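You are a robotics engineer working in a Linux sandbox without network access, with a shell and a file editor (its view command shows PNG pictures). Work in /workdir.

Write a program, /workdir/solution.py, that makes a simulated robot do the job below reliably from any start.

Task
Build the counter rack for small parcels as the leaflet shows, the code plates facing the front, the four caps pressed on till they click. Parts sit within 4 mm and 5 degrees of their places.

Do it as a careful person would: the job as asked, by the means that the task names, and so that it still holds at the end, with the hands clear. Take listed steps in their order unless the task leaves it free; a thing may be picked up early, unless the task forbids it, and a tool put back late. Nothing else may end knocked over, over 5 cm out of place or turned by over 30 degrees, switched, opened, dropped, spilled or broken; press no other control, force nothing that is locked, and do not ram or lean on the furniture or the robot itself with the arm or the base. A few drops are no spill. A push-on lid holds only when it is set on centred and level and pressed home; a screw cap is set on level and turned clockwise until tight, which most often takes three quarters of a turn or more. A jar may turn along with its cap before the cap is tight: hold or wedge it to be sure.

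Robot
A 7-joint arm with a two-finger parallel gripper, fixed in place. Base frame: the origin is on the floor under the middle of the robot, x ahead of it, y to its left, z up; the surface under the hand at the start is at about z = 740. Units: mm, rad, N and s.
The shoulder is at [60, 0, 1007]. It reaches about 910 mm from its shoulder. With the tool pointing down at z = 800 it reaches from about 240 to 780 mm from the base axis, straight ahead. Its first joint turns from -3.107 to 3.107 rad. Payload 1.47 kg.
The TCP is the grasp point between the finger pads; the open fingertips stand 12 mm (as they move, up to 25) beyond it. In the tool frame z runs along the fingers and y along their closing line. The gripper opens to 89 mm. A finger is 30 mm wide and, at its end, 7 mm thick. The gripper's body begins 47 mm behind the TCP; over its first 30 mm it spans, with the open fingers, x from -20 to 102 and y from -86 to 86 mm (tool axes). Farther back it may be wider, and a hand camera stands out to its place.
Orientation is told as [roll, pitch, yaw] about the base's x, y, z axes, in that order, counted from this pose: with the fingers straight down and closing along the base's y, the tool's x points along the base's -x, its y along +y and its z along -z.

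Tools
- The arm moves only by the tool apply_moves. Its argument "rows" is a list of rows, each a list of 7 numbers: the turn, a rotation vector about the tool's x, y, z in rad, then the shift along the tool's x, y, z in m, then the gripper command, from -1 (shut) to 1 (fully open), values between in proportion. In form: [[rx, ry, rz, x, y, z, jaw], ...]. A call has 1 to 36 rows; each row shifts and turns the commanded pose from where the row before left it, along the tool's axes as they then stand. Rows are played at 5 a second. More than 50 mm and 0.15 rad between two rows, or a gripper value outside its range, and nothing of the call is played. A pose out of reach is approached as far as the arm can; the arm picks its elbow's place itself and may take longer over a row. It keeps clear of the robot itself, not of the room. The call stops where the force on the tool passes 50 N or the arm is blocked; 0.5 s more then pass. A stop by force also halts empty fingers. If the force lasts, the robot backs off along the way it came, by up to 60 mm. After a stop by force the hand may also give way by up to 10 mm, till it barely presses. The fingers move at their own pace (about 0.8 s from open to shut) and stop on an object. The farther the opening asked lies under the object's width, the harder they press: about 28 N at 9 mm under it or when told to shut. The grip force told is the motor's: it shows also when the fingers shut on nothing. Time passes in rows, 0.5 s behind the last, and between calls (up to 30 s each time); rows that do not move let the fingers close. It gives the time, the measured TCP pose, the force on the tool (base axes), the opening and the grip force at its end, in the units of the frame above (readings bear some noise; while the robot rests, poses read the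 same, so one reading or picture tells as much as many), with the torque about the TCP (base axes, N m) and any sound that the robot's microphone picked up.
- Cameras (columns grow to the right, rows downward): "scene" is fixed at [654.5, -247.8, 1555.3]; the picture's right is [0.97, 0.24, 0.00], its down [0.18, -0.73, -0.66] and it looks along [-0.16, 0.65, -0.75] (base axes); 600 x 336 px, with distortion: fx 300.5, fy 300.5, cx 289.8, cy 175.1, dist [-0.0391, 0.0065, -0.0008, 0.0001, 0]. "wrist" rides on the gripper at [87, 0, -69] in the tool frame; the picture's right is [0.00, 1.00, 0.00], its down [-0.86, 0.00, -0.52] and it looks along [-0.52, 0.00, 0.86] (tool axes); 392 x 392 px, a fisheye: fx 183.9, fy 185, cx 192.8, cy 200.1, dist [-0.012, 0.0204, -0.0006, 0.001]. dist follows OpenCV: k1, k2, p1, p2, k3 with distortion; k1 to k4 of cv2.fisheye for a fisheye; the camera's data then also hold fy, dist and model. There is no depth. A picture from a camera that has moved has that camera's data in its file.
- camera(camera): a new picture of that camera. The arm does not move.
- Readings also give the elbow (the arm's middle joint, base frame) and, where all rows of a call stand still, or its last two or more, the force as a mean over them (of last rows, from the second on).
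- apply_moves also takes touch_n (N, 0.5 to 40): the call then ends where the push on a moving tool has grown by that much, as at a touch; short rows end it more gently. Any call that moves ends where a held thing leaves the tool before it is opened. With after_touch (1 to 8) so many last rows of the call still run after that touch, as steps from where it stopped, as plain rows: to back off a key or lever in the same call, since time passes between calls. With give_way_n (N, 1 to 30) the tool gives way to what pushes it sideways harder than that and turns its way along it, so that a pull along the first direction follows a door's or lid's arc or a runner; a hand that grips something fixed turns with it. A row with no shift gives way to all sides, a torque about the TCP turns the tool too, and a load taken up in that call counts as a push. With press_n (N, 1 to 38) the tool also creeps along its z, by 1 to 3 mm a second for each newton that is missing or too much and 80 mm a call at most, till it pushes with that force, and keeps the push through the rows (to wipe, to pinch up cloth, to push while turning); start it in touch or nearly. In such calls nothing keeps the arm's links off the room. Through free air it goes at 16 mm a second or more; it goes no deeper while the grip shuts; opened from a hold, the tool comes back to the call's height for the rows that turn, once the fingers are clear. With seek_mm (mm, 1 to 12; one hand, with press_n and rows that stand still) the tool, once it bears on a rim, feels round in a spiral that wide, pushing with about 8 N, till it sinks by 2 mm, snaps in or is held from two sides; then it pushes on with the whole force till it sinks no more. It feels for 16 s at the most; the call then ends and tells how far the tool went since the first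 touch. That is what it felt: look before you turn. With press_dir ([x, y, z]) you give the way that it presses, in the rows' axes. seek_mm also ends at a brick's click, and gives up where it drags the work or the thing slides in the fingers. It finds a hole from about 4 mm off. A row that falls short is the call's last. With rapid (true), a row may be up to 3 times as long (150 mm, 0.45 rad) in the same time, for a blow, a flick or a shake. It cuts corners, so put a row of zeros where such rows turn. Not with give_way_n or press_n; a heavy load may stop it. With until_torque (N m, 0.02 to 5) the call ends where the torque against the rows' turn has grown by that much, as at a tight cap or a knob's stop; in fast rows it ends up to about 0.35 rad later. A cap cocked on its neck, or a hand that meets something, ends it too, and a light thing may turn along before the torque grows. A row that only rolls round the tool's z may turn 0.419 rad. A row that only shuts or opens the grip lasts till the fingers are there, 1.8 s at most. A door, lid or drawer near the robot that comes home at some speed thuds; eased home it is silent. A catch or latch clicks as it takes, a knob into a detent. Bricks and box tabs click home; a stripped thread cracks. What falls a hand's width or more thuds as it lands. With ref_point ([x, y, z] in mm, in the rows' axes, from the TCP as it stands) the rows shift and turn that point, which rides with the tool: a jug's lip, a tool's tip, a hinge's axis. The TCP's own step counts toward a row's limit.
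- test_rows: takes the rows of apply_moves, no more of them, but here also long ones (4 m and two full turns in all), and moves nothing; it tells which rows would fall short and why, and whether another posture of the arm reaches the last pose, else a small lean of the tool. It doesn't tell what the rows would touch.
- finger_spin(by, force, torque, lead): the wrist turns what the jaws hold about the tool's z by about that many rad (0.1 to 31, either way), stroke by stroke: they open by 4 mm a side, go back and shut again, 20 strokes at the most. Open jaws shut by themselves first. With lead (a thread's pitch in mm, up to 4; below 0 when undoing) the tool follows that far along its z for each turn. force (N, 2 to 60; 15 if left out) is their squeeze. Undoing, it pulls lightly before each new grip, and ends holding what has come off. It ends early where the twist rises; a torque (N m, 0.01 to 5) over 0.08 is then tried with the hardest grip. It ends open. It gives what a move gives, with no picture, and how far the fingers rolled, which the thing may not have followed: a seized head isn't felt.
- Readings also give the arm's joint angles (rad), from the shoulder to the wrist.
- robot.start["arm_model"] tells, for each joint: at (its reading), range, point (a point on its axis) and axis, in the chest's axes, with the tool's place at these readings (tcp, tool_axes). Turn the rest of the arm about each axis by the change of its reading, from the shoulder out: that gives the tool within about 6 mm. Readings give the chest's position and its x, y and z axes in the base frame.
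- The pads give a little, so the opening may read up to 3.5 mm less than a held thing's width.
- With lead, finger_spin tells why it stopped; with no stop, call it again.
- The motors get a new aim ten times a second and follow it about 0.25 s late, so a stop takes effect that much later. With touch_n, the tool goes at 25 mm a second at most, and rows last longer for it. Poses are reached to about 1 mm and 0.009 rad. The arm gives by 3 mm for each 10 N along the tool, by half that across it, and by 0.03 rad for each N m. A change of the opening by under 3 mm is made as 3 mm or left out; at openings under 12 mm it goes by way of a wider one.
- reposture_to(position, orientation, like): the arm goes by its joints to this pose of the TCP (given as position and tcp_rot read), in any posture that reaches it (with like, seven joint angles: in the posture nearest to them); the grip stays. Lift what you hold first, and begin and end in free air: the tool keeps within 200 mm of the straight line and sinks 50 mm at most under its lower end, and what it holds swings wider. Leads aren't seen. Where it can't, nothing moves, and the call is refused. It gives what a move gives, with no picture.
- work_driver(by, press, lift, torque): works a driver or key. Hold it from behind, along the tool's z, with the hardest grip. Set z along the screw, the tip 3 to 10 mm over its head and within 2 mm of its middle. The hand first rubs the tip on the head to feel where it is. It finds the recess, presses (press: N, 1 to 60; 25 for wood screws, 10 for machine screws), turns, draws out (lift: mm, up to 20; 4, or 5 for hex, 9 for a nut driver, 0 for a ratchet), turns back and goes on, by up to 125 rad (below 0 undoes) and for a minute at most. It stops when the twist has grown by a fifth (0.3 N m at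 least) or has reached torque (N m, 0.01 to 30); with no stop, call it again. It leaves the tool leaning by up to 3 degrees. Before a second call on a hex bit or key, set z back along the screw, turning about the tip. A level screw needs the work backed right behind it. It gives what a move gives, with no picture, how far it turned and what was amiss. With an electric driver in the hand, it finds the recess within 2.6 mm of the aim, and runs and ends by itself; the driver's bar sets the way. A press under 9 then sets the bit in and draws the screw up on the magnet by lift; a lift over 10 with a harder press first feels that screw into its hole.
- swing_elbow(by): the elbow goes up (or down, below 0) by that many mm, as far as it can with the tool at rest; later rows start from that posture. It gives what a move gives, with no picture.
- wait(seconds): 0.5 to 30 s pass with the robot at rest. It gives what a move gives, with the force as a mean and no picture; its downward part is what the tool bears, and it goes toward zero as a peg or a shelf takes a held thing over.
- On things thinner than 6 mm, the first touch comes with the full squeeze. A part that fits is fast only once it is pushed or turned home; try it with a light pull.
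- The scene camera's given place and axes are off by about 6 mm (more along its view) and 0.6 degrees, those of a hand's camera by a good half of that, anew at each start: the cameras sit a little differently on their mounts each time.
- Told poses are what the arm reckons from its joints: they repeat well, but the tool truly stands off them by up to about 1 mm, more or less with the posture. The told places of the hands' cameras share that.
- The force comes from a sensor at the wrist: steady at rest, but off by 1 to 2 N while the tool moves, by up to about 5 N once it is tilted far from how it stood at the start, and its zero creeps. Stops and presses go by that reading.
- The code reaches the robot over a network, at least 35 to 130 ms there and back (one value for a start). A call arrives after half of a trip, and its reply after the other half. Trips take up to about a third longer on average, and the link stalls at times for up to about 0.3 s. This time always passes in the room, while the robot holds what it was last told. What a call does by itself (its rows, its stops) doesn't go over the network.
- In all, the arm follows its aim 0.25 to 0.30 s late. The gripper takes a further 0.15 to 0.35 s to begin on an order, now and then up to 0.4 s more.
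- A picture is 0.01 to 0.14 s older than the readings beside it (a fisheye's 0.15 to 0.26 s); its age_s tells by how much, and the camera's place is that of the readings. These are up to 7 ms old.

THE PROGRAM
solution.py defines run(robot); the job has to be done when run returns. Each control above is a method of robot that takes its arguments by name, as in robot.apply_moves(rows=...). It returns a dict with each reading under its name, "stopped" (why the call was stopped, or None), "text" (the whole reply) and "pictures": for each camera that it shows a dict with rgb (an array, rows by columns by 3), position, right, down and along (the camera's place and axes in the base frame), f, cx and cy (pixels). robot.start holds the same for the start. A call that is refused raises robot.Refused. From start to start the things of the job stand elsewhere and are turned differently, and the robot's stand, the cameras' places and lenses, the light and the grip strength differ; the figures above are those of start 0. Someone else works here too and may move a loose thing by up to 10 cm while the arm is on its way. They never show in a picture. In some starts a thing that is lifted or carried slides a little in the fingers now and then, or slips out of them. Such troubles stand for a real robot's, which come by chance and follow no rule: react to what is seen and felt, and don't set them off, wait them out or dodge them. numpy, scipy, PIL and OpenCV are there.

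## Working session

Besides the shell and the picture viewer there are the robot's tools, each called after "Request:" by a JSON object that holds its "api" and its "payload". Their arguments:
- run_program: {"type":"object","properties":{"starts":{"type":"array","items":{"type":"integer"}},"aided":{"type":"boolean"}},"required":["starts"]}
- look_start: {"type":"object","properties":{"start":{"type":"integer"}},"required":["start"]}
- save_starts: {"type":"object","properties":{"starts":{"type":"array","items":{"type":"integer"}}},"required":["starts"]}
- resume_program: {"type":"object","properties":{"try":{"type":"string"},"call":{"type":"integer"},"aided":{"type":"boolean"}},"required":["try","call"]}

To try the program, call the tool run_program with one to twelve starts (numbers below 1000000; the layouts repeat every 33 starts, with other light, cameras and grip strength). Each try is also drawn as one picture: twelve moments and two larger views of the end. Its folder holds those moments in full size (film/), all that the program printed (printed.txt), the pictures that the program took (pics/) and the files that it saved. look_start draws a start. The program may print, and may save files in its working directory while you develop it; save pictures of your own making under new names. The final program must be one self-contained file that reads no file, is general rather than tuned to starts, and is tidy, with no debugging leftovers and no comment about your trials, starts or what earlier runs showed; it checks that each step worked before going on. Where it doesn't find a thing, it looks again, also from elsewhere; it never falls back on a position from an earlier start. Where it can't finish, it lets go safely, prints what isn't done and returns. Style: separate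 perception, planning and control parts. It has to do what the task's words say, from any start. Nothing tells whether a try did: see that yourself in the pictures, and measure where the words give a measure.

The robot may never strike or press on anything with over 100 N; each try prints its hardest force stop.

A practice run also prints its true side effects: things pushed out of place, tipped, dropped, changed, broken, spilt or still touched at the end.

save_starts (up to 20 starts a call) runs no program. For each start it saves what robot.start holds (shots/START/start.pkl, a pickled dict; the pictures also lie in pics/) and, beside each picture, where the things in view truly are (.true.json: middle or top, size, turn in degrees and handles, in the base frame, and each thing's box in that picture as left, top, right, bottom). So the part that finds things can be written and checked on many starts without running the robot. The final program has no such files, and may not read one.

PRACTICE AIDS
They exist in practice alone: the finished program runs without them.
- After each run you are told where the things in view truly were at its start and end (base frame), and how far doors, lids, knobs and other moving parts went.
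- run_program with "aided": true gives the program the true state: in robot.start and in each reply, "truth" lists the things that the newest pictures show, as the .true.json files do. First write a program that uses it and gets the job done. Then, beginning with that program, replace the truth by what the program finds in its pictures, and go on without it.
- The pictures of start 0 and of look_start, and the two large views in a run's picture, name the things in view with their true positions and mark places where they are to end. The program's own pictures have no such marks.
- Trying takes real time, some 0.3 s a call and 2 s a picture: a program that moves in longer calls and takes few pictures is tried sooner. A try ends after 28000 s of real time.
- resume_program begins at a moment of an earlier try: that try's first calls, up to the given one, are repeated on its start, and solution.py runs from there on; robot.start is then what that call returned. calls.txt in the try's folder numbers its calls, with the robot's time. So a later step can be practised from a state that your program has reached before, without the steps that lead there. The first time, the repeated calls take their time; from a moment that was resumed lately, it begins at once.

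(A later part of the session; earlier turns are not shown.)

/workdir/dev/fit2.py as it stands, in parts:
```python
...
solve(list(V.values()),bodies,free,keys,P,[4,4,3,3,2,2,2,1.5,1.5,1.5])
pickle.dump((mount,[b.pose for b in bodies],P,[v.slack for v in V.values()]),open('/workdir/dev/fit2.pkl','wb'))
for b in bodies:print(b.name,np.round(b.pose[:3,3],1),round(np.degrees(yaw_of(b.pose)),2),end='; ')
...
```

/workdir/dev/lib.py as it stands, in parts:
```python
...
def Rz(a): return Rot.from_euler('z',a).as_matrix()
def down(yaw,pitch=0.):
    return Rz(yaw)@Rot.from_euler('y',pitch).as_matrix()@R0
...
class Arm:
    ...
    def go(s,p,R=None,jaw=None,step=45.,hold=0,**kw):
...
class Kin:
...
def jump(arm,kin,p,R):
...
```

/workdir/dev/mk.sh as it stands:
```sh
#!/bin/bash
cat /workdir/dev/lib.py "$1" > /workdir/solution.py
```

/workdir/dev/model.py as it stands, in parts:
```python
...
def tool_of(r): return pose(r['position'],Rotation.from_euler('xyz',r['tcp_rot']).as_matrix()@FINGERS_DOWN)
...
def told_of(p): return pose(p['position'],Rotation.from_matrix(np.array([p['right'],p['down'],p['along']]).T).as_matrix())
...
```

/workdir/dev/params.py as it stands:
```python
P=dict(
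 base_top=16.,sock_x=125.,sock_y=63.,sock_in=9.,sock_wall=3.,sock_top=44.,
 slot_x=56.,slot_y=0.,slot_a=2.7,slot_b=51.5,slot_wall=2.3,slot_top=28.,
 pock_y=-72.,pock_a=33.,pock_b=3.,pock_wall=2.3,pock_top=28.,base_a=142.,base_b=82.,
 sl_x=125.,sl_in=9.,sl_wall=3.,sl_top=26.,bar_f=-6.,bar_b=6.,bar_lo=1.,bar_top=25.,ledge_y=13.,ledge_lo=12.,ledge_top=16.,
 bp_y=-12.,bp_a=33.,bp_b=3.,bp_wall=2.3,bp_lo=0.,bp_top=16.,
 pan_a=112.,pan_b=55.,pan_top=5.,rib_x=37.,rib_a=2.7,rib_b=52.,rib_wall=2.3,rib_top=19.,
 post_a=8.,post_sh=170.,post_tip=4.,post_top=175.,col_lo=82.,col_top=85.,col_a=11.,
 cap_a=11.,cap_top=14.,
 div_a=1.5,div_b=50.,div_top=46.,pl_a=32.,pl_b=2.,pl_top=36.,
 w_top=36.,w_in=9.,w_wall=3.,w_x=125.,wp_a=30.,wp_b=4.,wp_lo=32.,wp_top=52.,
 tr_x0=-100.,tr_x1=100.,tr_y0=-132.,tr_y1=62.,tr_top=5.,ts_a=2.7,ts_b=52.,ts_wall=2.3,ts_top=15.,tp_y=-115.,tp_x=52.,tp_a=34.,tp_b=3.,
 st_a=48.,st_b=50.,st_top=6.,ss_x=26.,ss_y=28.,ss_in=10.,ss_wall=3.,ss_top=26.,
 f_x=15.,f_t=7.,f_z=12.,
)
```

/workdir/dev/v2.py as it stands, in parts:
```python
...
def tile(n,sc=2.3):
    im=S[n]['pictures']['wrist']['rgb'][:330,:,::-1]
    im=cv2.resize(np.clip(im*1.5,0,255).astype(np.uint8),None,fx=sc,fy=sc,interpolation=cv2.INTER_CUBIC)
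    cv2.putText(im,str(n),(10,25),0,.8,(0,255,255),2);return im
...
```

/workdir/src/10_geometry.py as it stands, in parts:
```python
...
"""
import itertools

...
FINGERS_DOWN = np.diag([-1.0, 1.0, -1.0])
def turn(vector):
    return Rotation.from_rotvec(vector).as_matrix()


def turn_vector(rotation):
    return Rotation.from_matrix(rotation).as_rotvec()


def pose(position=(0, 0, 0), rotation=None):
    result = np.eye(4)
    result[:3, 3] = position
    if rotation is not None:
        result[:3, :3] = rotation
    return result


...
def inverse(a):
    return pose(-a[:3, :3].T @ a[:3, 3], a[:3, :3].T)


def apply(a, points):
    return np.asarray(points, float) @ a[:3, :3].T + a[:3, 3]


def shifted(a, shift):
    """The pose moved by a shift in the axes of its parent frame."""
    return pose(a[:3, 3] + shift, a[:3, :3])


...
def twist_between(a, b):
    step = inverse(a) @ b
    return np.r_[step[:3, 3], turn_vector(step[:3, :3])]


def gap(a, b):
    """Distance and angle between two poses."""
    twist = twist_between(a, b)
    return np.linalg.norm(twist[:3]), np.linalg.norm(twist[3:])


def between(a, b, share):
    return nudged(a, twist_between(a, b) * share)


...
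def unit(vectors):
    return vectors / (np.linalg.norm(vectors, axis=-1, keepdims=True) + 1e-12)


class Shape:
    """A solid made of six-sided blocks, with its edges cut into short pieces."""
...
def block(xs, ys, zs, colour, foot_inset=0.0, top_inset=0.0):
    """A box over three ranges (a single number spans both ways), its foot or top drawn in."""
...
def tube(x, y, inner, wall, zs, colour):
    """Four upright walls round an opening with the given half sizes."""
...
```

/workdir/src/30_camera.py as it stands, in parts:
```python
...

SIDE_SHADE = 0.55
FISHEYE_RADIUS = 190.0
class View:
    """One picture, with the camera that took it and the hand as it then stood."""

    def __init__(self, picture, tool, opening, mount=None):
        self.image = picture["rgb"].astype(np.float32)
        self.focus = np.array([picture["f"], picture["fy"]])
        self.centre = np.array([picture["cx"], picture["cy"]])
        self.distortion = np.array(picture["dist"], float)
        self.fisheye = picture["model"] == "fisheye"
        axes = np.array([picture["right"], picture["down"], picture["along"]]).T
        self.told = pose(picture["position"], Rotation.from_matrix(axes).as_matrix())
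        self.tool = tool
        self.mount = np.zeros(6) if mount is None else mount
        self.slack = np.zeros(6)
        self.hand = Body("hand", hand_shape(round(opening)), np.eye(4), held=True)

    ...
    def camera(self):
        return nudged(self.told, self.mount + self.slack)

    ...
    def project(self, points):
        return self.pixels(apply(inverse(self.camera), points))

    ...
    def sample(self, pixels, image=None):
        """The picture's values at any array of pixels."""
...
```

View /workdir/dev/a.png

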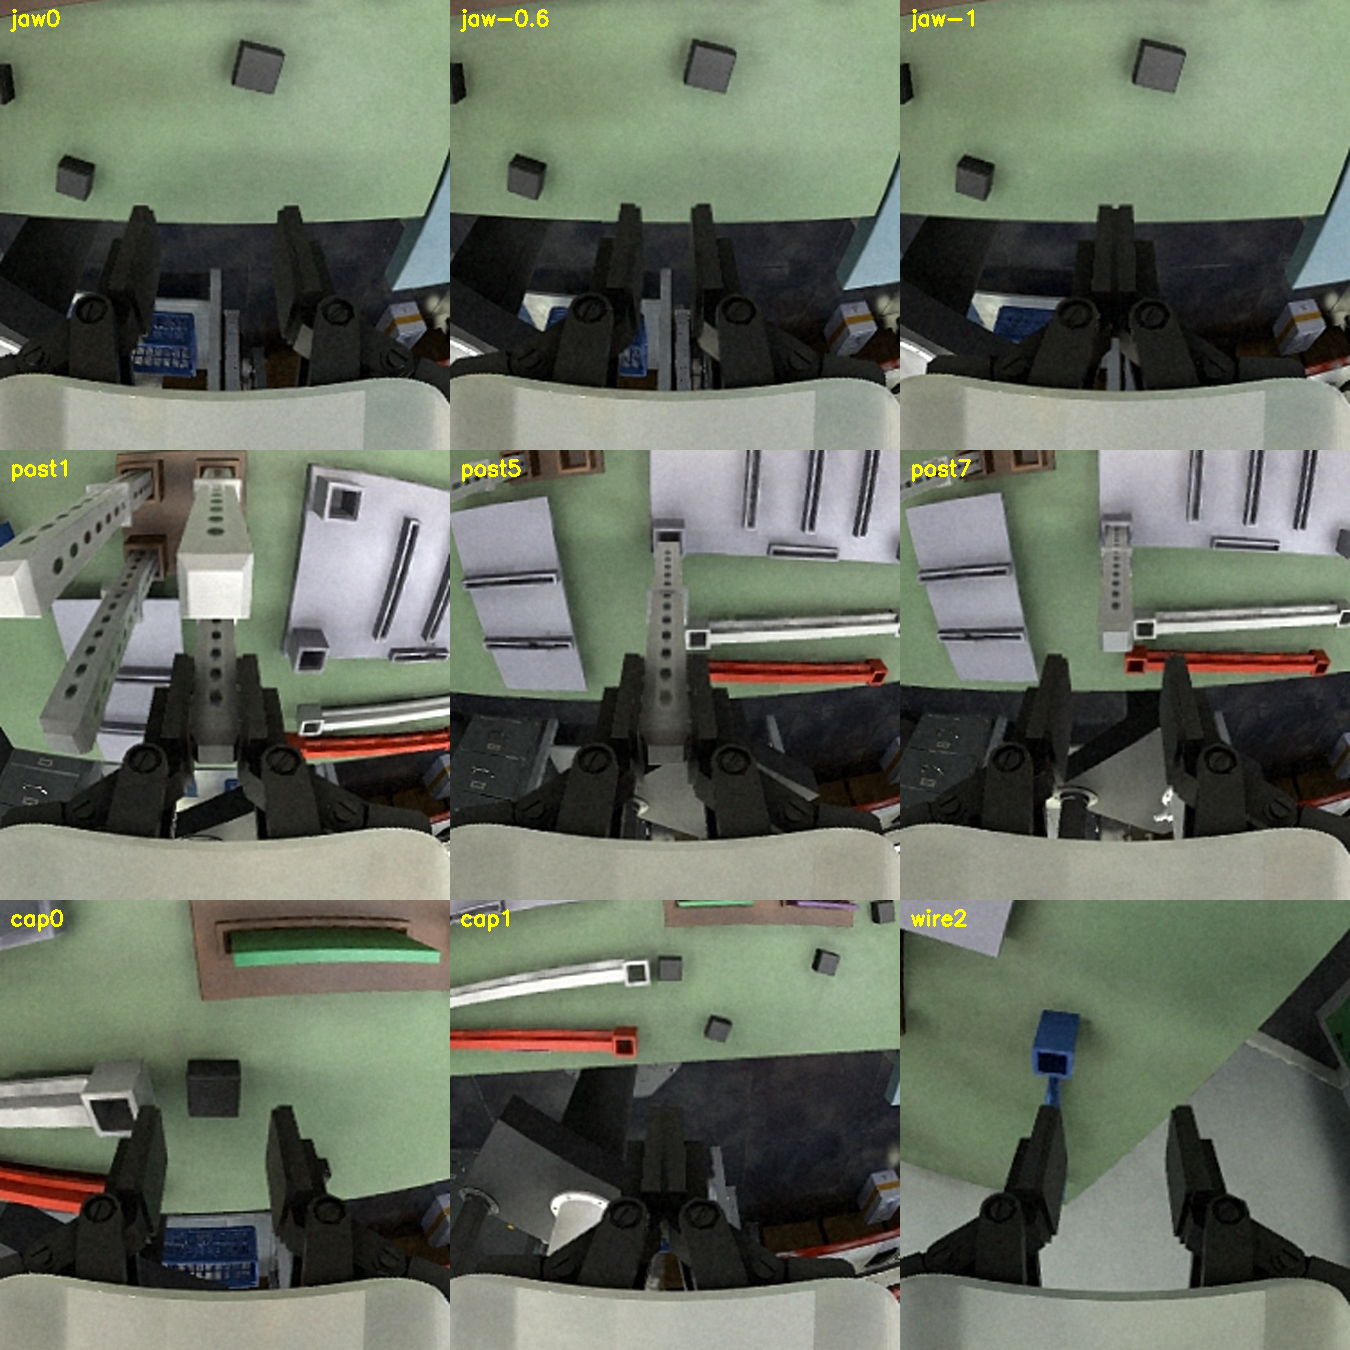

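```bash
cd /workdir; cat > dev/e5.py <<'E'
def run(robot):
    arm=Arm(robot);shots={};kin=Kin(robot.start)
    def say(n,r): print(n,r['position'],r['tcp_rot'],'F',r.get('mean force',r['force']),'w',r['grip_width'],(r['stopped'] or '')[:40],r['joint angles'])
    def shot(n,cam='wrist'):
        r=robot.camera(camera=cam);r.update({k:v for k,v in arm.last.items() if k not in r});shots[n]=r
    R=down(np.radians(225))
    jump(arm,kin,np.array([470,400,950.]),R);say('j',arm.last)
    Z=[0,0,0,0,0,0,1]
    say('still',robot.apply_moves(rows=[Z]*2))
    for s in [.3]*5+[-.3]*5:
        say(f'x{s}',robot.apply_moves(rows=[[0,0,0,s/1000,0,0,1],Z]))
    for s in [.002]*4:
        say(f'rx{s}',robot.apply_moves(rows=[[s,0,0,0,0,0,1],Z]))
    say('back',robot.apply_moves(rows=[[-.008,0,0,0,0,0,1],Z]))
    for k in range(2):
        for d in([0,0,-.02],[.02,0,0],[0,.02,0]):
            say(f'from{d}',robot.apply_moves(rows=[[0,0,0,*d,1],Z,[0,0,0,*[-x for x in d],1],Z] if k==0 else [[0,0,0,*d,1],Z]+[[0,0,0,*[-x/10 for x in d],1]]*10))
    say('wait',robot.wait(seconds=3))
    for k,(x,y,z,yaw,pit) in enumerate([(470,400,900,225,0),(470,400,900,135,0),(470,400,900,70,0),(470,400,900,-45,0),(380,320,900,180,0),(520,440,900,270,0),(420,360,880,20,-.4)]):
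        R=down(np.radians(yaw),pit);jump(arm,kin,np.array([x,y,z+60.]),R);arm.go([x,y,z],R,hold=2);shot(f'cal{k}')
    R=down(np.radians(225));jump(arm,kin,np.array([340.7,567.4,1010.]),R)
    arm.go([340.7,567.4,960.],R,jaw=-.2,hold=2)
    arm.go([340.7,567.4,912.],R,step=10,touch_n=4)
    arm.go([340.7,567.4,912.],R,jaw=-1,hold=6)
    arm.go([340.7,567.4,970.],R,step=10,hold=3)
    a=np.radians(-47.37);S=np.array([471.1,410.9,0])+Rz(a)@[-125.3,-62.2,0]
    R=down(a+np.radians(270))
    arm.go(S+[0,0,965],R,hold=2);arm.go(S+[0,0,900],R,step=4,touch_n=4)
    arm.go(arm.p,R,jaw=-.2,hold=5);arm.go(arm.p+[0,0,60],R,hold=2)
    arm.go([488.4,159.9,1000],down(np.radians(130)));R=arm.R
    arm.go([488.4,159.9,800],R,jaw=-.1,hold=2);shot('cap0')
    say('c1',arm.go([488.4,159.9,768],R,step=5,touch_n=3))
    say('c2',arm.go(arm.p,R,jaw=-1,hold=6))
    say('c3',arm.go([488.4,159.9,1000],R,hold=2));shot('cap1')
    R=down(a+np.radians(270))
    say('c4',arm.go(S+[0,0,975],R,hold=2));shot('cap2')
    r=arm.go(S+[0,0,930],R,step=3,touch_n=3);say('c5',r);shot('cap3')
    for i in range(16):
        r=robot.apply_moves(rows=[[0,0,0,0,0,.001,-1],[0,0,0,0,0,0,-1],[0,0,0,0,0,0,-1]]);say('c6',r)
        x=[(k,r[k]) for k in r if k not in robot.start and k not in('mean force',"joints allow a turn about the tool's z of")]
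        if x:print(x,r['text'])
        if r['force'][2]>34:break
    r=robot.apply_moves(rows=[[0,0,0,0,0,0,-.1]]*5+[[0,0,0,0,0,-.03,-.1]]*2);arm.jaw=-.1;arm.last=r;arm.p=np.array(r['position']);say('c9',r)
    shot('cap4')
    print([t for t in shots['cap4']['truth'] if t['name'] in('post cap')])
    arm.go(S+[30,30,960],down(a+np.radians(225),0));shot('cap5')
    arm.go(S+[0,0,1020]);arm.go([200,620,1020.],jaw=1)
    for k,(p,yaw,pit) in enumerate((([190,700,860.],120,-.25),([200,720,870.],20,-.5),([170,720,830.],-20,-.3))):
        R=down(np.radians(yaw),pit);jump(arm,kin,np.array([170,620,1000.]),R);arm.go(p,R,hold=2);shot(f'wire{k}');arm.go([170,620,1000.])
    pickle.dump(shots,open('e5.pkl','wb'))
E
dev/mk.sh dev/e5.py
```

```text
(no output)
```

Request:
{"api": "run_program", "payload": {"starts": [0], "aided": true}}

```text
start 0: the program ran to its end; ended at 159 s after 99 calls; force stops 0; side effects: none; picture: runs/008_start0/film.png
truly, at the start (base frame, mm): rack base middle [470.0, 412.0, 762.0], turned -47.0 degrees; rack post middle [343.0, 644.0, 833.0], turned -45.0 degrees; rack post middle [380.0, 607.0, 833.0], turned -45.0 degrees; rack post middle [303.0, 605.0, 833.0], turned -45.0 degrees; rack post middle [340.0, 568.0, 833.0], turned -45.0 degrees; front beam middle [316.0, 242.0, 753.0], turned -51.0 degrees; rear beam middle [371.0, 281.0, 753.0], turned -44.0 degrees; shelf panel middle [178.0, 525.0, 764.0], turned 45.0 degrees; wire back middle [282.0, 821.0, 766.0], turned 61.0 degrees; shelf divider middle [628.0, 277.0, 768.0], turned -45.0 degrees; shelf divider middle [656.0, 249.0, 768.0], turned -45.0 degrees; shelf divider middle [684.0, 221.0, 768.0], turned -45.0 degrees; shelf divider middle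 [713.0, 192.0, 768.0], turned -45.0 degrees; shelf divider middle [741.0, 164.0, 768.0], turned -45.0 degrees; code plate middle [566.0, 176.0, 763.0], turned -45.0 degrees; code plate middle [640.0, 103.0, 763.0], turned -45.0 degrees
truly, at the end (base frame, mm): rack base middle [470.0, 412.0, 762.0], turned -47.0 degrees; rack post middle [343.0, 644.0, 833.0], turned -45.0 degrees; rack post middle [380.0, 607.0, 833.0], turned -45.0 degrees; rack post middle [303.0, 605.0, 833.0], turned -45.0 degrees; rack post middle [340.0, 462.0, 843.0], turned -47.0 degrees; front beam middle [316.0, 242.0, 753.0], turned -51.0 degrees; rear beam middle [371.0, 281.0, 753.0], turned -44.0 degrees; shelf panel middle [178.0, 525.0, 764.0], turned 45.0 degrees; wire back middle [282.0, 821.0, 766.0], turned 61.0 degrees; shelf divider middle [628.0, 277.0, 768.0], turned -45.0 degrees; shelf divider middle [656.0, 249.0, 768.0], turned -45.0 degrees; shelf divider middle [684.0, 221.0, 768.0], turned -45.0 degrees; shelf divider middle [713.0, 192.0, 768.0], turned -45.0 degrees; shelf divider middle [741.0, 164.0, 768.0], turned -45.0 degrees; code plate middle [566.0, 176.0, 763.0], turned -45.0 degrees; code plate middle [640.0, 103.0, 763.0], turned -45.0 degrees
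08, -0.22, 3.89] w 23.0  [1.016, 0.248, 0.009, 1.782, 0.002, 1.11, 0.279]
c6 [340.4, 461.9, 949.0] [-0.005, 0.002, -2.398] F [0.2, -0.26, 5.14] w 23.0  [1.016, 0.246, 0.009, 1.784, 0.002, 1.107, 0.281]
c6 [341.1, 461.7, 949.0] [-0.005, 0.004, -2.398] F [-0.08, -0.21, 6.29] w 23.0  [1.014, 0.246, 0.009, 1.785, 0.003, 1.105, 0.278]
c6 [340.9, 462.1, 949.0] [-0.005, 0.005, -2.398] F [-0.07, -0.42, 7.65] w 23.0  [1.014, 0.246, 0.009, 1.785, 0.002, 1.103, 0.279]
c6 [341.0, 462.2, 949.0] [-0.007, 0.007, -2.398] F [-0.13, -0.41, 8.78] w 23.0  [1.014, 0.246, 0.009, 1.787, 0.002, 1.101, 0.279]
c6 [341.3, 462.6, 949.0] [-0.005, 0.003, -2.398] F [-0.17, -0.47, 10.12] w 23.0  [1.014, 0.25, 0.009, 1.78, 0.002, 1.107, 0.279]
c6 [341.6, 463.3, 948.9] [-0.005, 0.003, -2.398] F [-0.28, -0.58, 11.55] w 23.0  [1.014, 0.251, 0.009, 1.778, 0.002, 1.107, 0.279]
c6 [341.4, 462.9, 948.9] [-0.005, 0.007, -2.398] F [-0.19, -0.47, 12.74] w 23.0  [1.014, 0.248, 0.009, 1.784, 0.002, 1.101, 0.279]
c6 [341.4, 462.9, 948.9] [-0.005, 0.007, -2.398] F [-0.21, -0.47, 12.72] w 23.0  [1.014, 0.248, 0.009, 1.784, 0.002, 1.101, 0.279]
c6 [341.8, 463.0, 947.9] [-0.005, 0.007, -2.4] F [-0.17, -0.84, 14.4] w 23.0  [1.014, 0.25, 0.009, 1.785, 0.0, 1.1, 0.281]
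[('heard', 'snap')] clock: 123.0
position: [341.8, 463.0, 947.9]
tcp_rot: [-0.005, 0.007, -2.4]
force: [-0.2, -0.6, 14.3]
mean force: [-0.17, -0.84, 14.4]
ft_torque: [-0.11, -0.01, 0.0]
grip_width: 23.0
finger_force: 27.7
joint angles: [1.014, 0.25, 0.009, 1.785, 0.0, 1.1, 0.281]
elbow: [125.2, 105.0, 1278.2]
joints allow a turn about the tool's z of: [2.793, -3.491]
chest position: [-0.1, -0.4, 1006.9]
chest axes: [[1.0, 0.0, 0.0002], [0.0, 1.0, 0.0002], [-0.0002, -0.0002, 1.0]]
heard: snap
c6 [341.8, 463.3, 947.9] [-0.004, 0.007, -2.398] F [-0.32, -1.24, 15.37] w 23.0  [1.014, 0.251, 0.01, 1.782, 0.0, 1.101, 0.281]
c6 [342.0, 463.2, 947.9] [-0.005, 0.007, -2.398] F [-0.55, -1.34, 16.99] w 23.0  [1.014, 0.251, 0.01, 1.784, 0.0, 1.1, 0.281]
c6 [342.1, 463.4, 947.9] [-0.005, 0.007, -2.398] F [-0.76, -1.55, 18.31] w 23.0  [1.014, 0.251, 0.01, 1.782, 0.002, 1.1, 0.281]
c6 [342.1, 463.6, 947.8] [-0.005, 0.007, -2.398] F [-0.97, -1.84, 19.85] w 23.0  [1.014, 0.253, 0.01, 1.78, 0.002, 1.101, 0.281]
c6 [342.2, 463.9, 947.8] [-0.005, 0.007, -2.398] F [-1.15, -2.12, 21.18] w 23.0  [1.014, 0.255, 0.01, 1.778, 0.0, 1.101, 0.281]
c9 [340.7, 461.0, 992.3] [0.0, -0.001, -2.398] F [0.1, 0.0, -0.2] w 39.8  [1.007, 0.22, 0.019, 1.695, -0.003, 1.227, 0.284]
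[]
```

```bash
cd /workdir; head -24 runs/008_start0/printed.txt | sed 's/F \[[^]]*\] w [0-9.]*//'; python3 - <<'E'
exec(open('/workdir/dev/model.py').read())
S=pickle.load(open('/workdir/runs/008_start0/e5.pkl','rb'))
for k,r in S.items():
    n=inverse(tool_of(r))@told_of(r['pictures']['wrist'])
    if k[:3]!='cap':print(k,np.round(n[:3,3],1),np.round(turn_vector(n[:3,:3]),3))
E
```

```text
j [469.9, 400.4, 950.4] [-0.002, -0.003, -2.353]   [0.798, 0.361, -0.03, 1.618, 0.014, 1.164, -0.024]
still [469.8, 400.1, 950.5] [-0.002, -0.002, -2.351]   [0.798, 0.36, -0.03, 1.62, 0.014, 1.164, -0.026]
x0.3 [469.8, 400.2, 950.5] [-0.002, -0.002, -2.351]   [0.798, 0.361, -0.03, 1.62, 0.014, 1.164, -0.026]
x0.3 [469.8, 400.1, 950.5] [-0.002, -0.002, -2.351]   [0.798, 0.361, -0.03, 1.62, 0.014, 1.164, -0.026]
x0.3 [470.9, 400.2, 950.4] [-0.002, -0.002, -2.351]   [0.796, 0.363, -0.03, 1.614, 0.014, 1.166, -0.026]
x0.3 [470.9, 400.2, 950.4] [-0.002, -0.002, -2.351]   [0.796, 0.363, -0.03, 1.616, 0.014, 1.166, -0.026]
x0.3 [470.9, 400.2, 950.4] [-0.002, -0.002, -2.351]   [0.796, 0.363, -0.03, 1.616, 0.014, 1.166, -0.026]
x-0.3 [470.8, 400.2, 950.4] [-0.002, -0.002, -2.351]   [0.796, 0.363, -0.03, 1.616, 0.014, 1.166, -0.026]
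x-0.3 [470.9, 400.2, 950.4] [-0.002, -0.002, -2.351]   [0.796, 0.363, -0.03, 1.616, 0.014, 1.166, -0.026]
x-0.3 [470.8, 400.2, 950.4] [-0.002, -0.002, -2.351]   [0.796, 0.363, -0.03, 1.616, 0.014, 1.166, -0.026]
x-0.3 [470.1, 400.2, 950.3] [-0.002, -0.002, -2.351]   [0.798, 0.36, -0.03, 1.62, 0.014, 1.164, -0.026]
x-0.3 [470.2, 400.2, 950.3] [-0.002, -0.002, -2.351]   [0.798, 0.361, -0.03, 1.62, 0.014, 1.164, -0.026]
rx0.002 [470.2, 400.2, 950.3] [-0.002, -0.002, -2.351]   [0.798, 0.361, -0.03, 1.62, 0.014, 1.164, -0.026]
rx0.002 [470.2, 400.2, 950.3] [-0.002, -0.002, -2.351]   [0.798, 0.361, -0.03, 1.62, 0.014, 1.164, -0.026]
rx0.002 [470.2, 400.2, 950.3] [-0.002, -0.002, -2.351]   [0.798, 0.361, -0.03, 1.62, 0.014, 1.164, -0.026]
rx0.002 [470.3, 399.7, 950.3] [-0.005, 0.0, -2.354]   [0.794, 0.358, -0.03, 1.625, 0.017, 1.161, -0.026]
back [470.3, 399.7, 950.2] [-0.005, 0.0, -2.354]   [0.796, 0.358, -0.03, 1.625, 0.017, 1.161, -0.026]
from[0, 0, -0.02] [470.0, 400.2, 949.8] [0.002, 0.002, -2.354]   [0.796, 0.358, -0.026, 1.627, 0.007, 1.157, -0.017]
from[0.02, 0, 0] [470.0, 400.1, 949.8] [0.002, 0.002, -2.354]   [0.792, 0.358, -0.023, 1.627, 0.007, 1.155, -0.017]
from[0, 0.02, 0] [469.8, 399.9, 949.7] [0.002, 0.002, -2.354]   [0.791, 0.356, -0.019, 1.628, 0.005, 1.155, -0.016]
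from[0, 0, -0.02] [470.0, 400.3, 950.0] [0.002, 0.0, -2.354]   [0.787, 0.358, -0.016, 1.625, 0.003, 1.157, -0.016]
from[0.02, 0, 0] [469.5, 400.5, 950.1] [0.002, 0.002, -2.354]   [0.785, 0.358, -0.01, 1.627, 0.002, 1.157, -0.014]
from[0, 0.02, 0] [469.9, 400.6, 950.1] [0.002, 0.002, -2.354]   [0.782, 0.358, -0.009, 1.625, 0.0, 1.157, -0.014]
wait [470.2, 400.3, 950.1] [0.002, 0.002, -2.354]   [0.78, 0.358, -0.009, 1.625, 0.0, 1.157, -0.014]
cal0 [ 86.3   0.6 -69.1] [-0.428 -0.428  1.528]
cal1 [ 87.4   0.5 -69.6] [-0.428 -0.425  1.529]
cal2 [ 87.6  -0.6 -69.2] [-0.426 -0.425  1.529]
cal3 [ 86.1  -0.7 -69.4] [-0.424 -0.426  1.528]
cal4 [ 86.8   0.8 -69.2] [-0.428 -0.426  1.529]
cal5 [ 85.9   0.3 -69.5] [-0.425 -0.427  1.529]
cal6 [ 86.8  -0.9 -69.5] [-0.425 -0.423  1.529]
wire0 [ 87.5   0.2 -69.6] [-0.427 -0.424  1.53 ]
wire1 [ 87.1  -1.2 -69.3] [-0.426 -0.423  1.529]
wire2 [ 86.2  -0.6 -69.8] [-0.424 -0.426  1.529]
```

```bash
cd /workdir; cat > dev/v3.py <<'E'
exec(open('/workdir/dev/model.py').read())
S=pickle.load(open('/workdir/runs/007_start0/e4.pkl','rb'))
S5=pickle.load(open('/workdir/runs/008_start0/e5.pkl','rb'))
mount,poses,P,_=pickle.load(open('/workdir/dev/fit2.pkl','rb'))
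def ortho(v,T,ax,r1,r2,sc):
    a,b=np.meshgrid(np.arange(r1[0],r1[1],1/sc),np.arange(r2[0],r2[1],np.sign(r2[1]-r2[0])/sc))
    p=np.zeros(a.shape+(3,));p[...,ax[0]]=a;p[...,ax[1]]=b
    im=np.clip(v.sample(v.project(apply(T,p)))[...,::-1]*1.6,0,255).astype(np.uint8).copy()
    for x in range(int(np.ceil(r1[0]/20))*20,r1[1],20):
        u=int((x-r1[0])*sc);cv2.line(im,(u,0),(u,8),(0,255,255));cv2.putText(im,str(x),(u-10,20),0,.35,(0,255,255))
    for y in range(int(np.ceil(min(r2)/20))*20,max(r2),20):
        u=int(abs(y-r2[0])*sc);cv2.line(im,(0,u),(8,u),(0,255,255));cv2.putText(im,str(y),(10,u+4),0,.35,(0,255,255))
    return im
t=[]
for k,ax in(('hand0',(0,2)),('hand1',(1,2))):
    r=S[k];v=View(r['pictures']['scene'],tool_of(r),89);t.append(ortho(v,tool_of(r),ax,(-140,140),(-260,40),2))
top=np.hstack(t)
r=S5['wire0'];v=View(r['pictures']['wrist'],tool_of(r),89,mount);w=ortho(v,poses[8],(0,2),(-140,140),(70,-10),4)
r=S5['wire2'];v=View(r['pictures']['wrist'],tool_of(r),89,mount);w2=ortho(v,poses[8],(0,2),(-140,140),(70,-10),4)
cv2.imwrite('dev/a.png',np.vstack([top,w,w2]))
E
python3 dev/v3.py
```

```text
(no output)
```

View /workdir/dev/a.png

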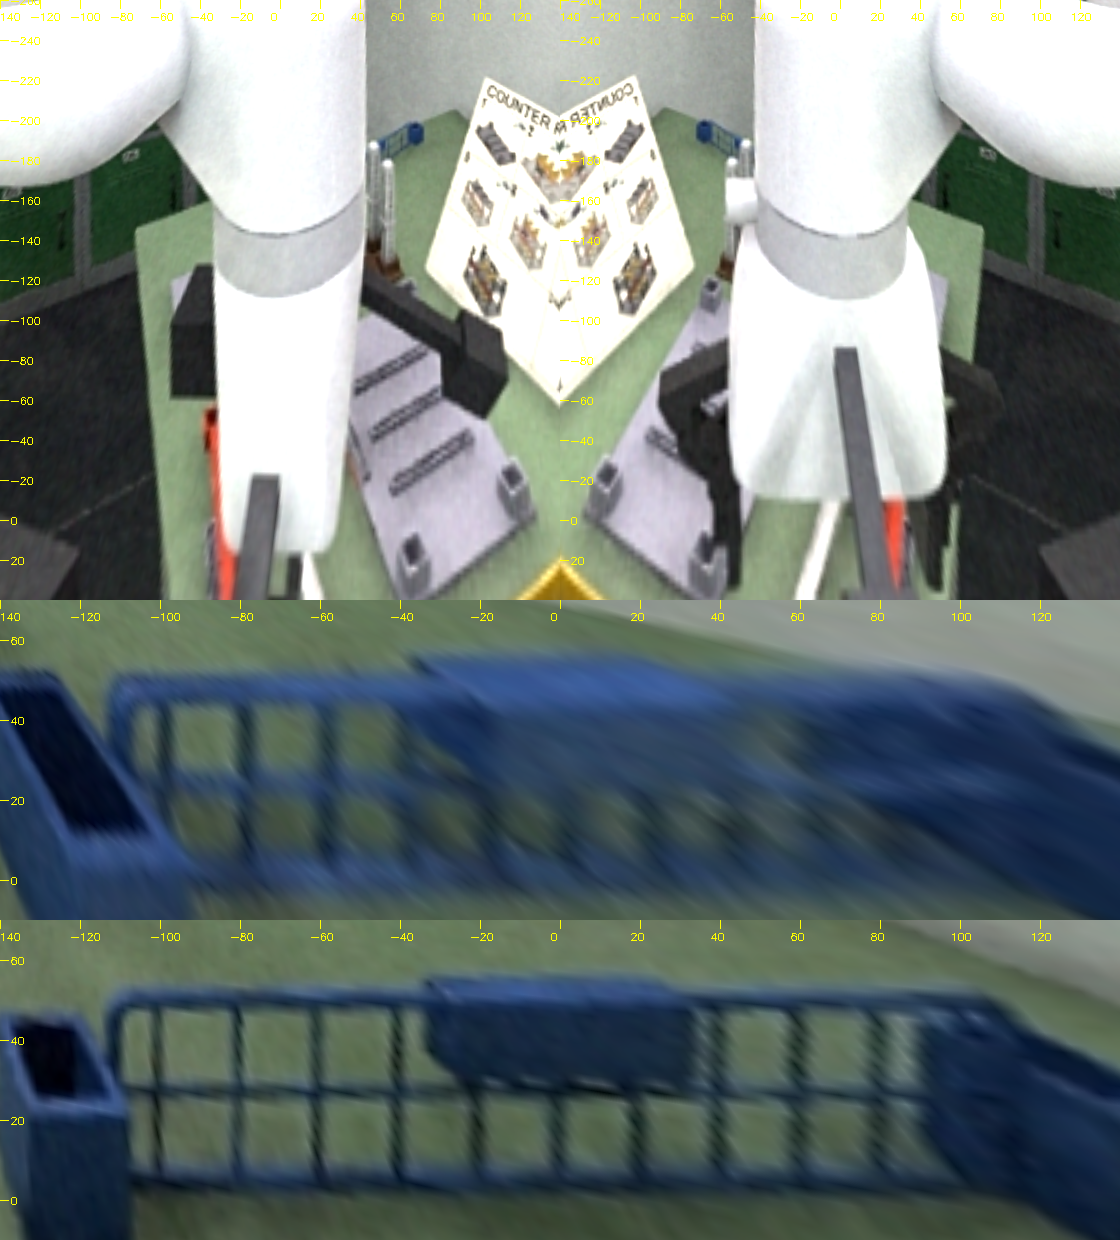

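```bash
cd /workdir; cat > src/20_parts.py <<'E'

# ======================================================================================
# The kit and the hand. Each part has its origin in the middle of its foot, x along the rack,
# y towards the rack's back and z up, as it sits in the finished rack.
# ======================================================================================

TABLE = (84, 106, 80)
LILAC = (112, 110, 128)
RED = (140, 42, 28)
WHITE = (160, 160, 160)
STEEL = (150, 152, 152)
BLUE = (28, 58, 112)
YELLOW = (175, 140, 25)
GREEN = (45, 120, 70)
PURPLE = (75, 35, 105)
BROWN = (85, 60, 45)
CREAM = (175, 175, 155)
DARK = (48, 48, 52)

POST_X, POST_Y = 125.2, 62.2
CORNERS = list(itertools.product((-1, 1), repeat=2))
DECK, SOCKET_TOP, SLOT_TOP = 16.0, 44.0, 26.5
LOWER_SLOTS, UPPER_SLOTS = (-56.25, 0.0, 56.25), (-38.0, 38.0)
BASE_POCKET_Y, BEAM_POCKET_Y = -74.2, -12.2
POST_LENGTH, COLLAR_TOP = 175.0, 84.0
BEAM_HEIGHT, LEDGE_TOP, POCKET_FLOOR, POCKET_TOP = 26.0, 16.0, 2.0, 13.2
PANEL_DECK, PANEL_HEIGHT = 8.5, 19.0
CAP_DEPTH = 11.0
TRAY_DECK, TRAY_TOP, STAND_DECK, STAND_TOP = 5.0, 14.5, 6.0, 27.5
TRAY_SLOTS = (-80.0, -40.0, 0.0, 40.0, 80.0)
TRAY_POCKETS = ((-52.0, -115.3), (52.0, -115.3))
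STAND_SOCKETS = [(26.0 * i, 28.0 * j) for i, j in CORNERS]
MAX_OPENING = 89.0


def base_blocks():
    blocks = block(142, 82, (0, DECK - 0.4), LILAC)
    for i, j in CORNERS:
        blocks += tube(i * POST_X, j * POST_Y, (10.2, 10.2), 2.5, (DECK - 0.4, SOCKET_TOP), LILAC)
    for x in LOWER_SLOTS:
        blocks += tube(x, 0, (3.2, 52.2), 2.4, (DECK - 0.4, SLOT_TOP), LILAC)
    return blocks + tube(0, BASE_POCKET_Y, (33.6, 3.4), 2.0, (DECK - 0.4, 25.8), LILAC)


def sleeve_blocks(height, colour):
    return [b for x in (-POST_X, POST_X) for b in tube(x, 0, (8.9, 8.9), 3.0, (0, height), colour)]


def beam_blocks(colour):
    """A bar with a sleeve at each end and a ledge for the shelf on its +y side."""
    return (sleeve_blocks(BEAM_HEIGHT, colour) + block(113.3, 5.9, (0.2, BEAM_HEIGHT - 0.2), colour)
            + block(113.3, (5.9, 13), (12.5, LEDGE_TOP - 0.2), colour))


def front_beam_blocks():
    return beam_blocks(RED) + tube(0, BEAM_POCKET_Y, (33.7, 2.95), 2.0, (0.4, POCKET_TOP), LILAC)


def panel_blocks():
    ribs = [b for x in UPPER_SLOTS for b in tube(x, 0, (3.1, 52), 2.6, (PANEL_DECK, PANEL_HEIGHT), LILAC)]
    return block(112.2, 55.3, (0, PANEL_DECK), LILAC) + ribs


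def post_blocks():
    return (block(7.9, 7.9, (0, 4), STEEL, foot_inset=2.5) + block(7.9, 7.9, (4, 171), STEEL)
            + block(7.9, 7.9, (171, POST_LENGTH), STEEL, top_inset=2.5)
            + block(11, 11, (COLLAR_TOP - 2, COLLAR_TOP), STEEL))


def wire_back_blocks():
    blocks = sleeve_blocks(33.5, BLUE) + block(30, 4, (32, 52), BLUE)
    blocks += block(113.3, 1.7, (3, 6.5), BLUE) + block(110, 0.9, (26.5, 28.3), BLUE)
    for side in (-1, 1):
        blocks += block((30 * side, 112 * side), 1.7, (48.5, 52), BLUE)
        blocks += block((108.5 * side, 112 * side), 1.7, (6.5, 48.5), BLUE)
    for x in range(-100, 101, 20):
        blocks += block((x - 0.9, x + 0.9), 0.9, (6.5, 48.5), BLUE)
    return blocks


def plate_blocks(colour):
    """A code plate, with its label on the -y face."""
    return block(31.8, 1.95, (0, 36), colour) + block(26.5, (-2.0, -1.95), (11, 32), WHITE)


def tray_blocks():
    blocks = block(97.6, (-139.5, 60), (0, TRAY_DECK), BROWN)
    for x in TRAY_SLOTS:
        blocks += tube(x, 0, (3.6, 53.5), 2.2, (TRAY_DECK, TRAY_TOP), BROWN)
    for x, y in TRAY_POCKETS:
        blocks += tube(x, y, (35, 4.2), 2.2, (TRAY_DECK, TRAY_TOP), BROWN)
    return blocks


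def stand_blocks():
    blocks = block(46, 48, (0, STAND_DECK), BROWN)
    for x, y in STAND_SOCKETS:
        blocks += tube(x, y, (10.7, 10.7), 3.3, (STAND_DECK, STAND_TOP), BROWN)
    return blocks


def placed_blocks(blocks, at):
    return [(apply(at, corners), colour) for corners, colour in blocks]


def leaflet_blocks():
    return placed_blocks(block(210, 1.5, (0, 297), CREAM), pose(rotation=turn(X * -0.47)))


BASE = Shape(base_blocks())
FRONT_BEAM = Shape(front_beam_blocks())
REAR_BEAM = Shape(beam_blocks(WHITE))
PANEL = Shape(panel_blocks())
POST = Shape(post_blocks())
WIRE_BACK = Shape(wire_back_blocks())
DIVIDER = Shape(block(1.55, 50, (0, 46), YELLOW))
GREEN_PLATE = Shape(plate_blocks(GREEN))
PURPLE_PLATE = Shape(plate_blocks(PURPLE))
CAP = Shape(block(11.3, 11.3, (0, 14.3), DARK), piece=4.0)
TRAY = Shape(tray_blocks())
STAND = Shape(stand_blocks())
LEAFLET = Shape(leaflet_blocks(), piece=12.0)


def fingertip_reach(opening):
    """How far the fingertips stand beyond the TCP."""
    return np.interp(opening, (0, 30, 44, 67, MAX_OPENING), (25, 25, 24, 19.8, 12.5))


@functools.cache
def hand_shape(opening):
    """Fingers, links, body, camera and wrist in the tool frame."""
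    tip, inner = fingertip_reach(opening), opening / 2
    blocks = (block(21, 52, (-77, -47), WHITE) + block(38, 54, (-150, -77), WHITE)
              + block(50, 50, (-290, -150), WHITE) + block((-58, -38), 30, (-135, -77), DARK)
              + block((72, 104), 22, (-105, -49), DARK) + block((38, 72), 10, (-135, -85), DARK))
    for side in (-1, 1):
        for near, far, thickness in ((0, 20, 7), (20, 36, 10), (36, 43, 13), (43, 56, 19)):
            blocks += block(15, (side * inner, side * (inner + thickness)), (tip - far, tip - near), DARK)
        blocks += block(18, (side * inner, side * (inner + 34)), (-47, min(tip - 56, -44)), DARK)
        blocks += block(18, (side * 52, side * max(inner + 42, 66)), (-100, -47), DARK)
    return Shape(blocks, piece=8.0)

E
sed -i 's/^import itertools/import functools\nimport itertools/' src/10_geometry.py
cat > src/50_kinematics.py <<'E'

# ======================================================================================
# Planning: the arm's reach
# ======================================================================================


class Kinematics:
    """The arm's joints for tool poses, with the elbow up and in the arm's upright plane."""

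    FREE = [0, 1, 3, 4, 5, 6]

    def __init__(self, start):
        model = start["arm_model"]
        chest = pose(start["chest position"], np.array(start["chest axes"]).T)
        self.rest, self.limits = np.array(model["at"]), np.array(model["range"])
        self.points = apply(chest, model["point"])
        self.axes = unit(np.array(model["axis"]) @ chest[:3, :3].T)
        self.tool = chest @ pose(model["tcp"], Rotation.from_matrix(np.array(model["tool_axes"]).T).as_matrix())
        self.shoulder = self.points[1]
        self.span = np.linalg.norm(self.points[[3, 4]] - self.points[[1, 3]], axis=1).sum()

    def forward(self, joints):
        """Tool poses, joint points and joint axes for rows of joint angles."""
        count = len(joints)
        frame = np.tile(np.eye(4), (count, 1, 1))
        points, axes = np.zeros((2, count, 7, 3))
        for i, (point, axis) in enumerate(zip(self.points, self.axes)):
            points[:, i], axes[:, i] = frame[:, :3] @ np.r_[point, 1], frame[:, :3, :3] @ axis
            step = np.tile(np.eye(4), (count, 1, 1))
            step[:, :3, :3] = turn(np.outer(joints[:, i] - self.rest[i], axis))
            step[:, :3, 3] = point - step[:, :3, :3] @ point
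            frame = frame @ step
        return frame @ self.tool, points, axes

    def bearing(self, tool):
        return np.arctan2(tool[..., 1, 3] - self.shoulder[1], tool[..., 0, 3] - self.shoulder[0])

    def solve(self, tools):
        """Joint angles, joint points and the reach to spare (below 0: out of reach) for each pose."""
        tools = np.asarray(tools)
        joints = np.tile([0, 0.3, 0, 1.6, 0, 1.2, 0], (len(tools), 1))
        joints[:, 0] = self.bearing(tools)
        joints[:, 6] = joints[:, 0] - np.arctan2(-tools[:, 0, 1], tools[:, 1, 1]) - np.pi
        for _ in range(30):
            reached, points, axes = self.forward(joints)
            miss = np.c_[(tools - reached)[:, :3, 3] / 300,
                         turn_vector(tools[:, :3, :3] @ reached[:, :3, :3].transpose(0, 2, 1))]
            if np.abs(miss).max() < 1e-4:
                break
            slopes = np.concatenate([np.cross(axes, reached[:, None, :3, 3] - points) / 300, axes], 2)[:, self.FREE]
            normal = slopes @ slopes.transpose(0, 2, 1) + 1e-3 * np.eye(6)
            step = np.linalg.solve(normal, slopes @ miss[..., None])[..., 0]
            joints[:, self.FREE] += step * np.minimum(1, 0.4 / (np.abs(step).max(1, keepdims=True) + 1e-9))
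            joints[:, 3] = joints[:, 3].clip(0.45)
        joints[:, 6] = (joints[:, 6] + np.pi) % (2 * np.pi) - np.pi
        spare = self.span - np.linalg.norm(points[:, 4] - self.shoulder, axis=1)
        allowed = ((joints > self.limits[:, 0] + 0.04) & (joints < self.limits[:, 1] - 0.04)).all(1)
        return joints, points, np.where(allowed & (np.abs(miss).max(1) < 2e-3), spare, -1.0)

E
cat > src/70_arm.py <<'E'

# ======================================================================================
# Control: the arm and the hand
# ======================================================================================

CAMERA_MOUNT = pose((86.8, 0.0, -69.3), turn(np.array([-0.4262, -0.4262, 1.5290])))


class Arm:
    """Moves the tool through poses and takes pictures, all in the frame of the wrist camera."""

    def __init__(self, robot):
        self.robot = robot
        self.reading = robot.start
        self.mount = np.zeros(6)
        self.offsets = []
        self.heard = ""
        self.jaw = self.opening
        self.view_of(robot.start["pictures"]["wrist"])
        self.aim = self.tool

    @property
    def offset(self):
        """From the arm's own reckoning to the one that goes with its pictures."""
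        return np.median(self.offsets[-9:], axis=0)

    @property
    def tool(self):
        rotation = Rotation.from_euler("xyz", self.reading["tcp_rot"]).as_matrix() @ FINGERS_DOWN
        return pose(self.reading["position"] + self.offset, rotation)

    @property
    def opening(self):
        return self.reading["grip_width"]

    @property
    def force(self):
        return np.array(self.reading.get("mean force", self.reading["force"]))

    def view_of(self, picture):
        view = View(picture, self.opening, self.mount)
        self.offsets.append(view.tool[:3, 3] - self.reading["position"])
        return view

    def look(self):
        before = self.offset
        view = self.view_of(self.robot.camera(camera="wrist")["pictures"]["wrist"])
        self.aim = shifted(self.aim, self.offset - before)
        return view

    def note(self, reply):
        self.reading = reply
        self.heard += " " + str(reply.get("heard", ""))
        return reply["stopped"]

    def reposture(self, tool, joints):
        orientation = Rotation.from_matrix(tool[:3, :3] @ FINGERS_DOWN).as_euler("xyz")
        stopped = self.note(self.robot.reposture_to(position=(tool[:3, 3] - self.offset).tolist(),
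                                                    orientation=orientation.tolist(), like=joints.tolist()))
        self.aim = self.tool if stopped else tool
        return stopped

    def follow(self, tools, step=45.0, rest=1, **options):
        """Goes through the poses, at most `step` mm a row; returns why it stopped, or None."""
        path = [self.aim]
        for tool in tools:
            start = path[-1]
            distance, angle = gap(start, tool)
            count = int(np.ceil(max(distance / step, angle / 0.14, 1e-6)))
            path += [between(start, tool, (k + 1) / count) for k in range(count)]
        path += [path[-1]] * rest
        for first in range(0, len(path) - 1, 36):
            leg = path[first:first + 37]
            twists = [twist_between(a, b) for a, b in zip(leg, leg[1:])]
            jaw = float(np.clip(2 * self.jaw / MAX_OPENING - 1, -1, 1))
            rows = [[*twist[3:].tolist(), *(twist[:3] / 1000).tolist(), jaw] for twist in twists]
            stopped = self.note(self.robot.apply_moves(rows=rows, **options))
            distance, angle = gap(leg[-1], self.tool)
            if stopped or distance > 6 or angle > 0.04:
                self.aim = self.tool
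                return stopped or "fell short"
            self.aim = between(leg[-1], self.tool, 0.4 if np.linalg.norm(self.force) < 2 else 0)
        return None

    def set_jaw(self, opening):
        self.jaw = opening
        self.follow([], rest=5)

E
python3 - <<'E'
import re
p='/workdir/src/30_camera.py';s=open(p).read()
s=s.replace('def __init__(self, picture, tool, opening, mount=None):','def __init__(self, picture, opening, mount):')
s=s.replace('''        self.tool = tool
        self.mount = np.zeros(6) if mount is None else mount
''','''        self.tool = self.told @ inverse(CAMERA_MOUNT)
        self.mount = mount
''')
s=s.replace('SIDE_SHADE = 0.55','CAMERA_MOUNT = pose((86.8, 0.0, -69.3), turn(np.array([-0.4262, -0.4262, 1.5290])))\nSIDE_SHADE = 0.55')
open(p,'w').write(s)
p='/workdir/src/70_arm.py';s=open(p).read()
s=s.replace('CAMERA_MOUNT = pose((86.8, 0.0, -69.3), turn(np.array([-0.4262, -0.4262, 1.5290])))\n\n','')
open(p,'w').write(s)
E
cat > dev/rec.py <<'E'

import pickle as _pickle
class _Rec:
    def __init__(s,robot): s._r=robot;s.start=robot.start;s.Refused=robot.Refused;s.log=[('start',{},robot.start)]
    def __getattr__(s,name):
        f=getattr(s._r,name)
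        def call(**kw):
            r=f(**kw);s.log.append((name,kw,r));return r
        return call
    def save(s): _pickle.dump(s.log,open('log.pkl','wb'))
E
cat > dev/e6.py <<'E'
def run(robot):
    robot=_Rec(robot);arm=Arm(robot);kin=Kinematics(robot.start)
    tools=[]
    for az in np.radians([-30,0,30,60,90]):
        R=turn(Z*(az+np.pi/2))@turn(Y*0.541)@FINGERS_DOWN
        cam=kin.shoulder*[1,1,0]+[500*np.cos(az),500*np.sin(az),1150]
        tools.append(pose(cam-R@CAMERA_MOUNT[:3,3],R))
    if kin.bearing(arm.tool)>.5:tools=tools[::-1]
    q,_,sp=kin.solve(tools)
    arm.follow([shifted(arm.aim,Z*max(0,1080-arm.aim[2,3]))])
    st=arm.reposture(shifted(tools[0],Z*30),q[0]);arm.jaw=89
    for t,qq in zip(tools,q):
        st=st or arm.follow([t],rest=2);arm.look()
    print(st,np.round(sp),np.round(q[-1],2),arm.reading['joint angles'],np.round(arm.offset,1),np.round(np.std(arm.offsets,0),2))
    robot.camera(camera='scene')
    robot.save()
E
cat > dev/mk.sh <<'E'
#!/bin/bash
# usage: mk.sh [extra dev files]
cd /workdir; cat src/*.py "$@" > solution.py
E
dev/mk.sh dev/rec.py dev/e6.py; python3 -c "
exec(open('/workdir/solution.py').read())
import pickle,time
s=pickle.load(open('/workdir/shots/0/start.pkl','rb'));k=Kinematics(s)
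T=[pose((60+r,0,z),turn(Z*np.pi)@FINGERS_DOWN) for z in (800,983) for r in(300,600,660,670,680,690,715,730)]
t=time.time();q,p,sp=k.solve(T);print(time.time()-t,np.round(sp,1),np.round(q[:,3],2),k.span)"
```

```text
0.008765935897827148 [421.2 123.2  63.4  53.4  43.4  33.4   8.5  -1.  332.7  79.3  23.6  14.3
   4.9  -1.   -1.   -1. ] [2.84 1.66 1.29 1.22 1.14 1.05 0.73 0.45 2.54 1.4  0.94 0.82 0.65 0.45
 0.45 0.85] 648.7752922999764
```

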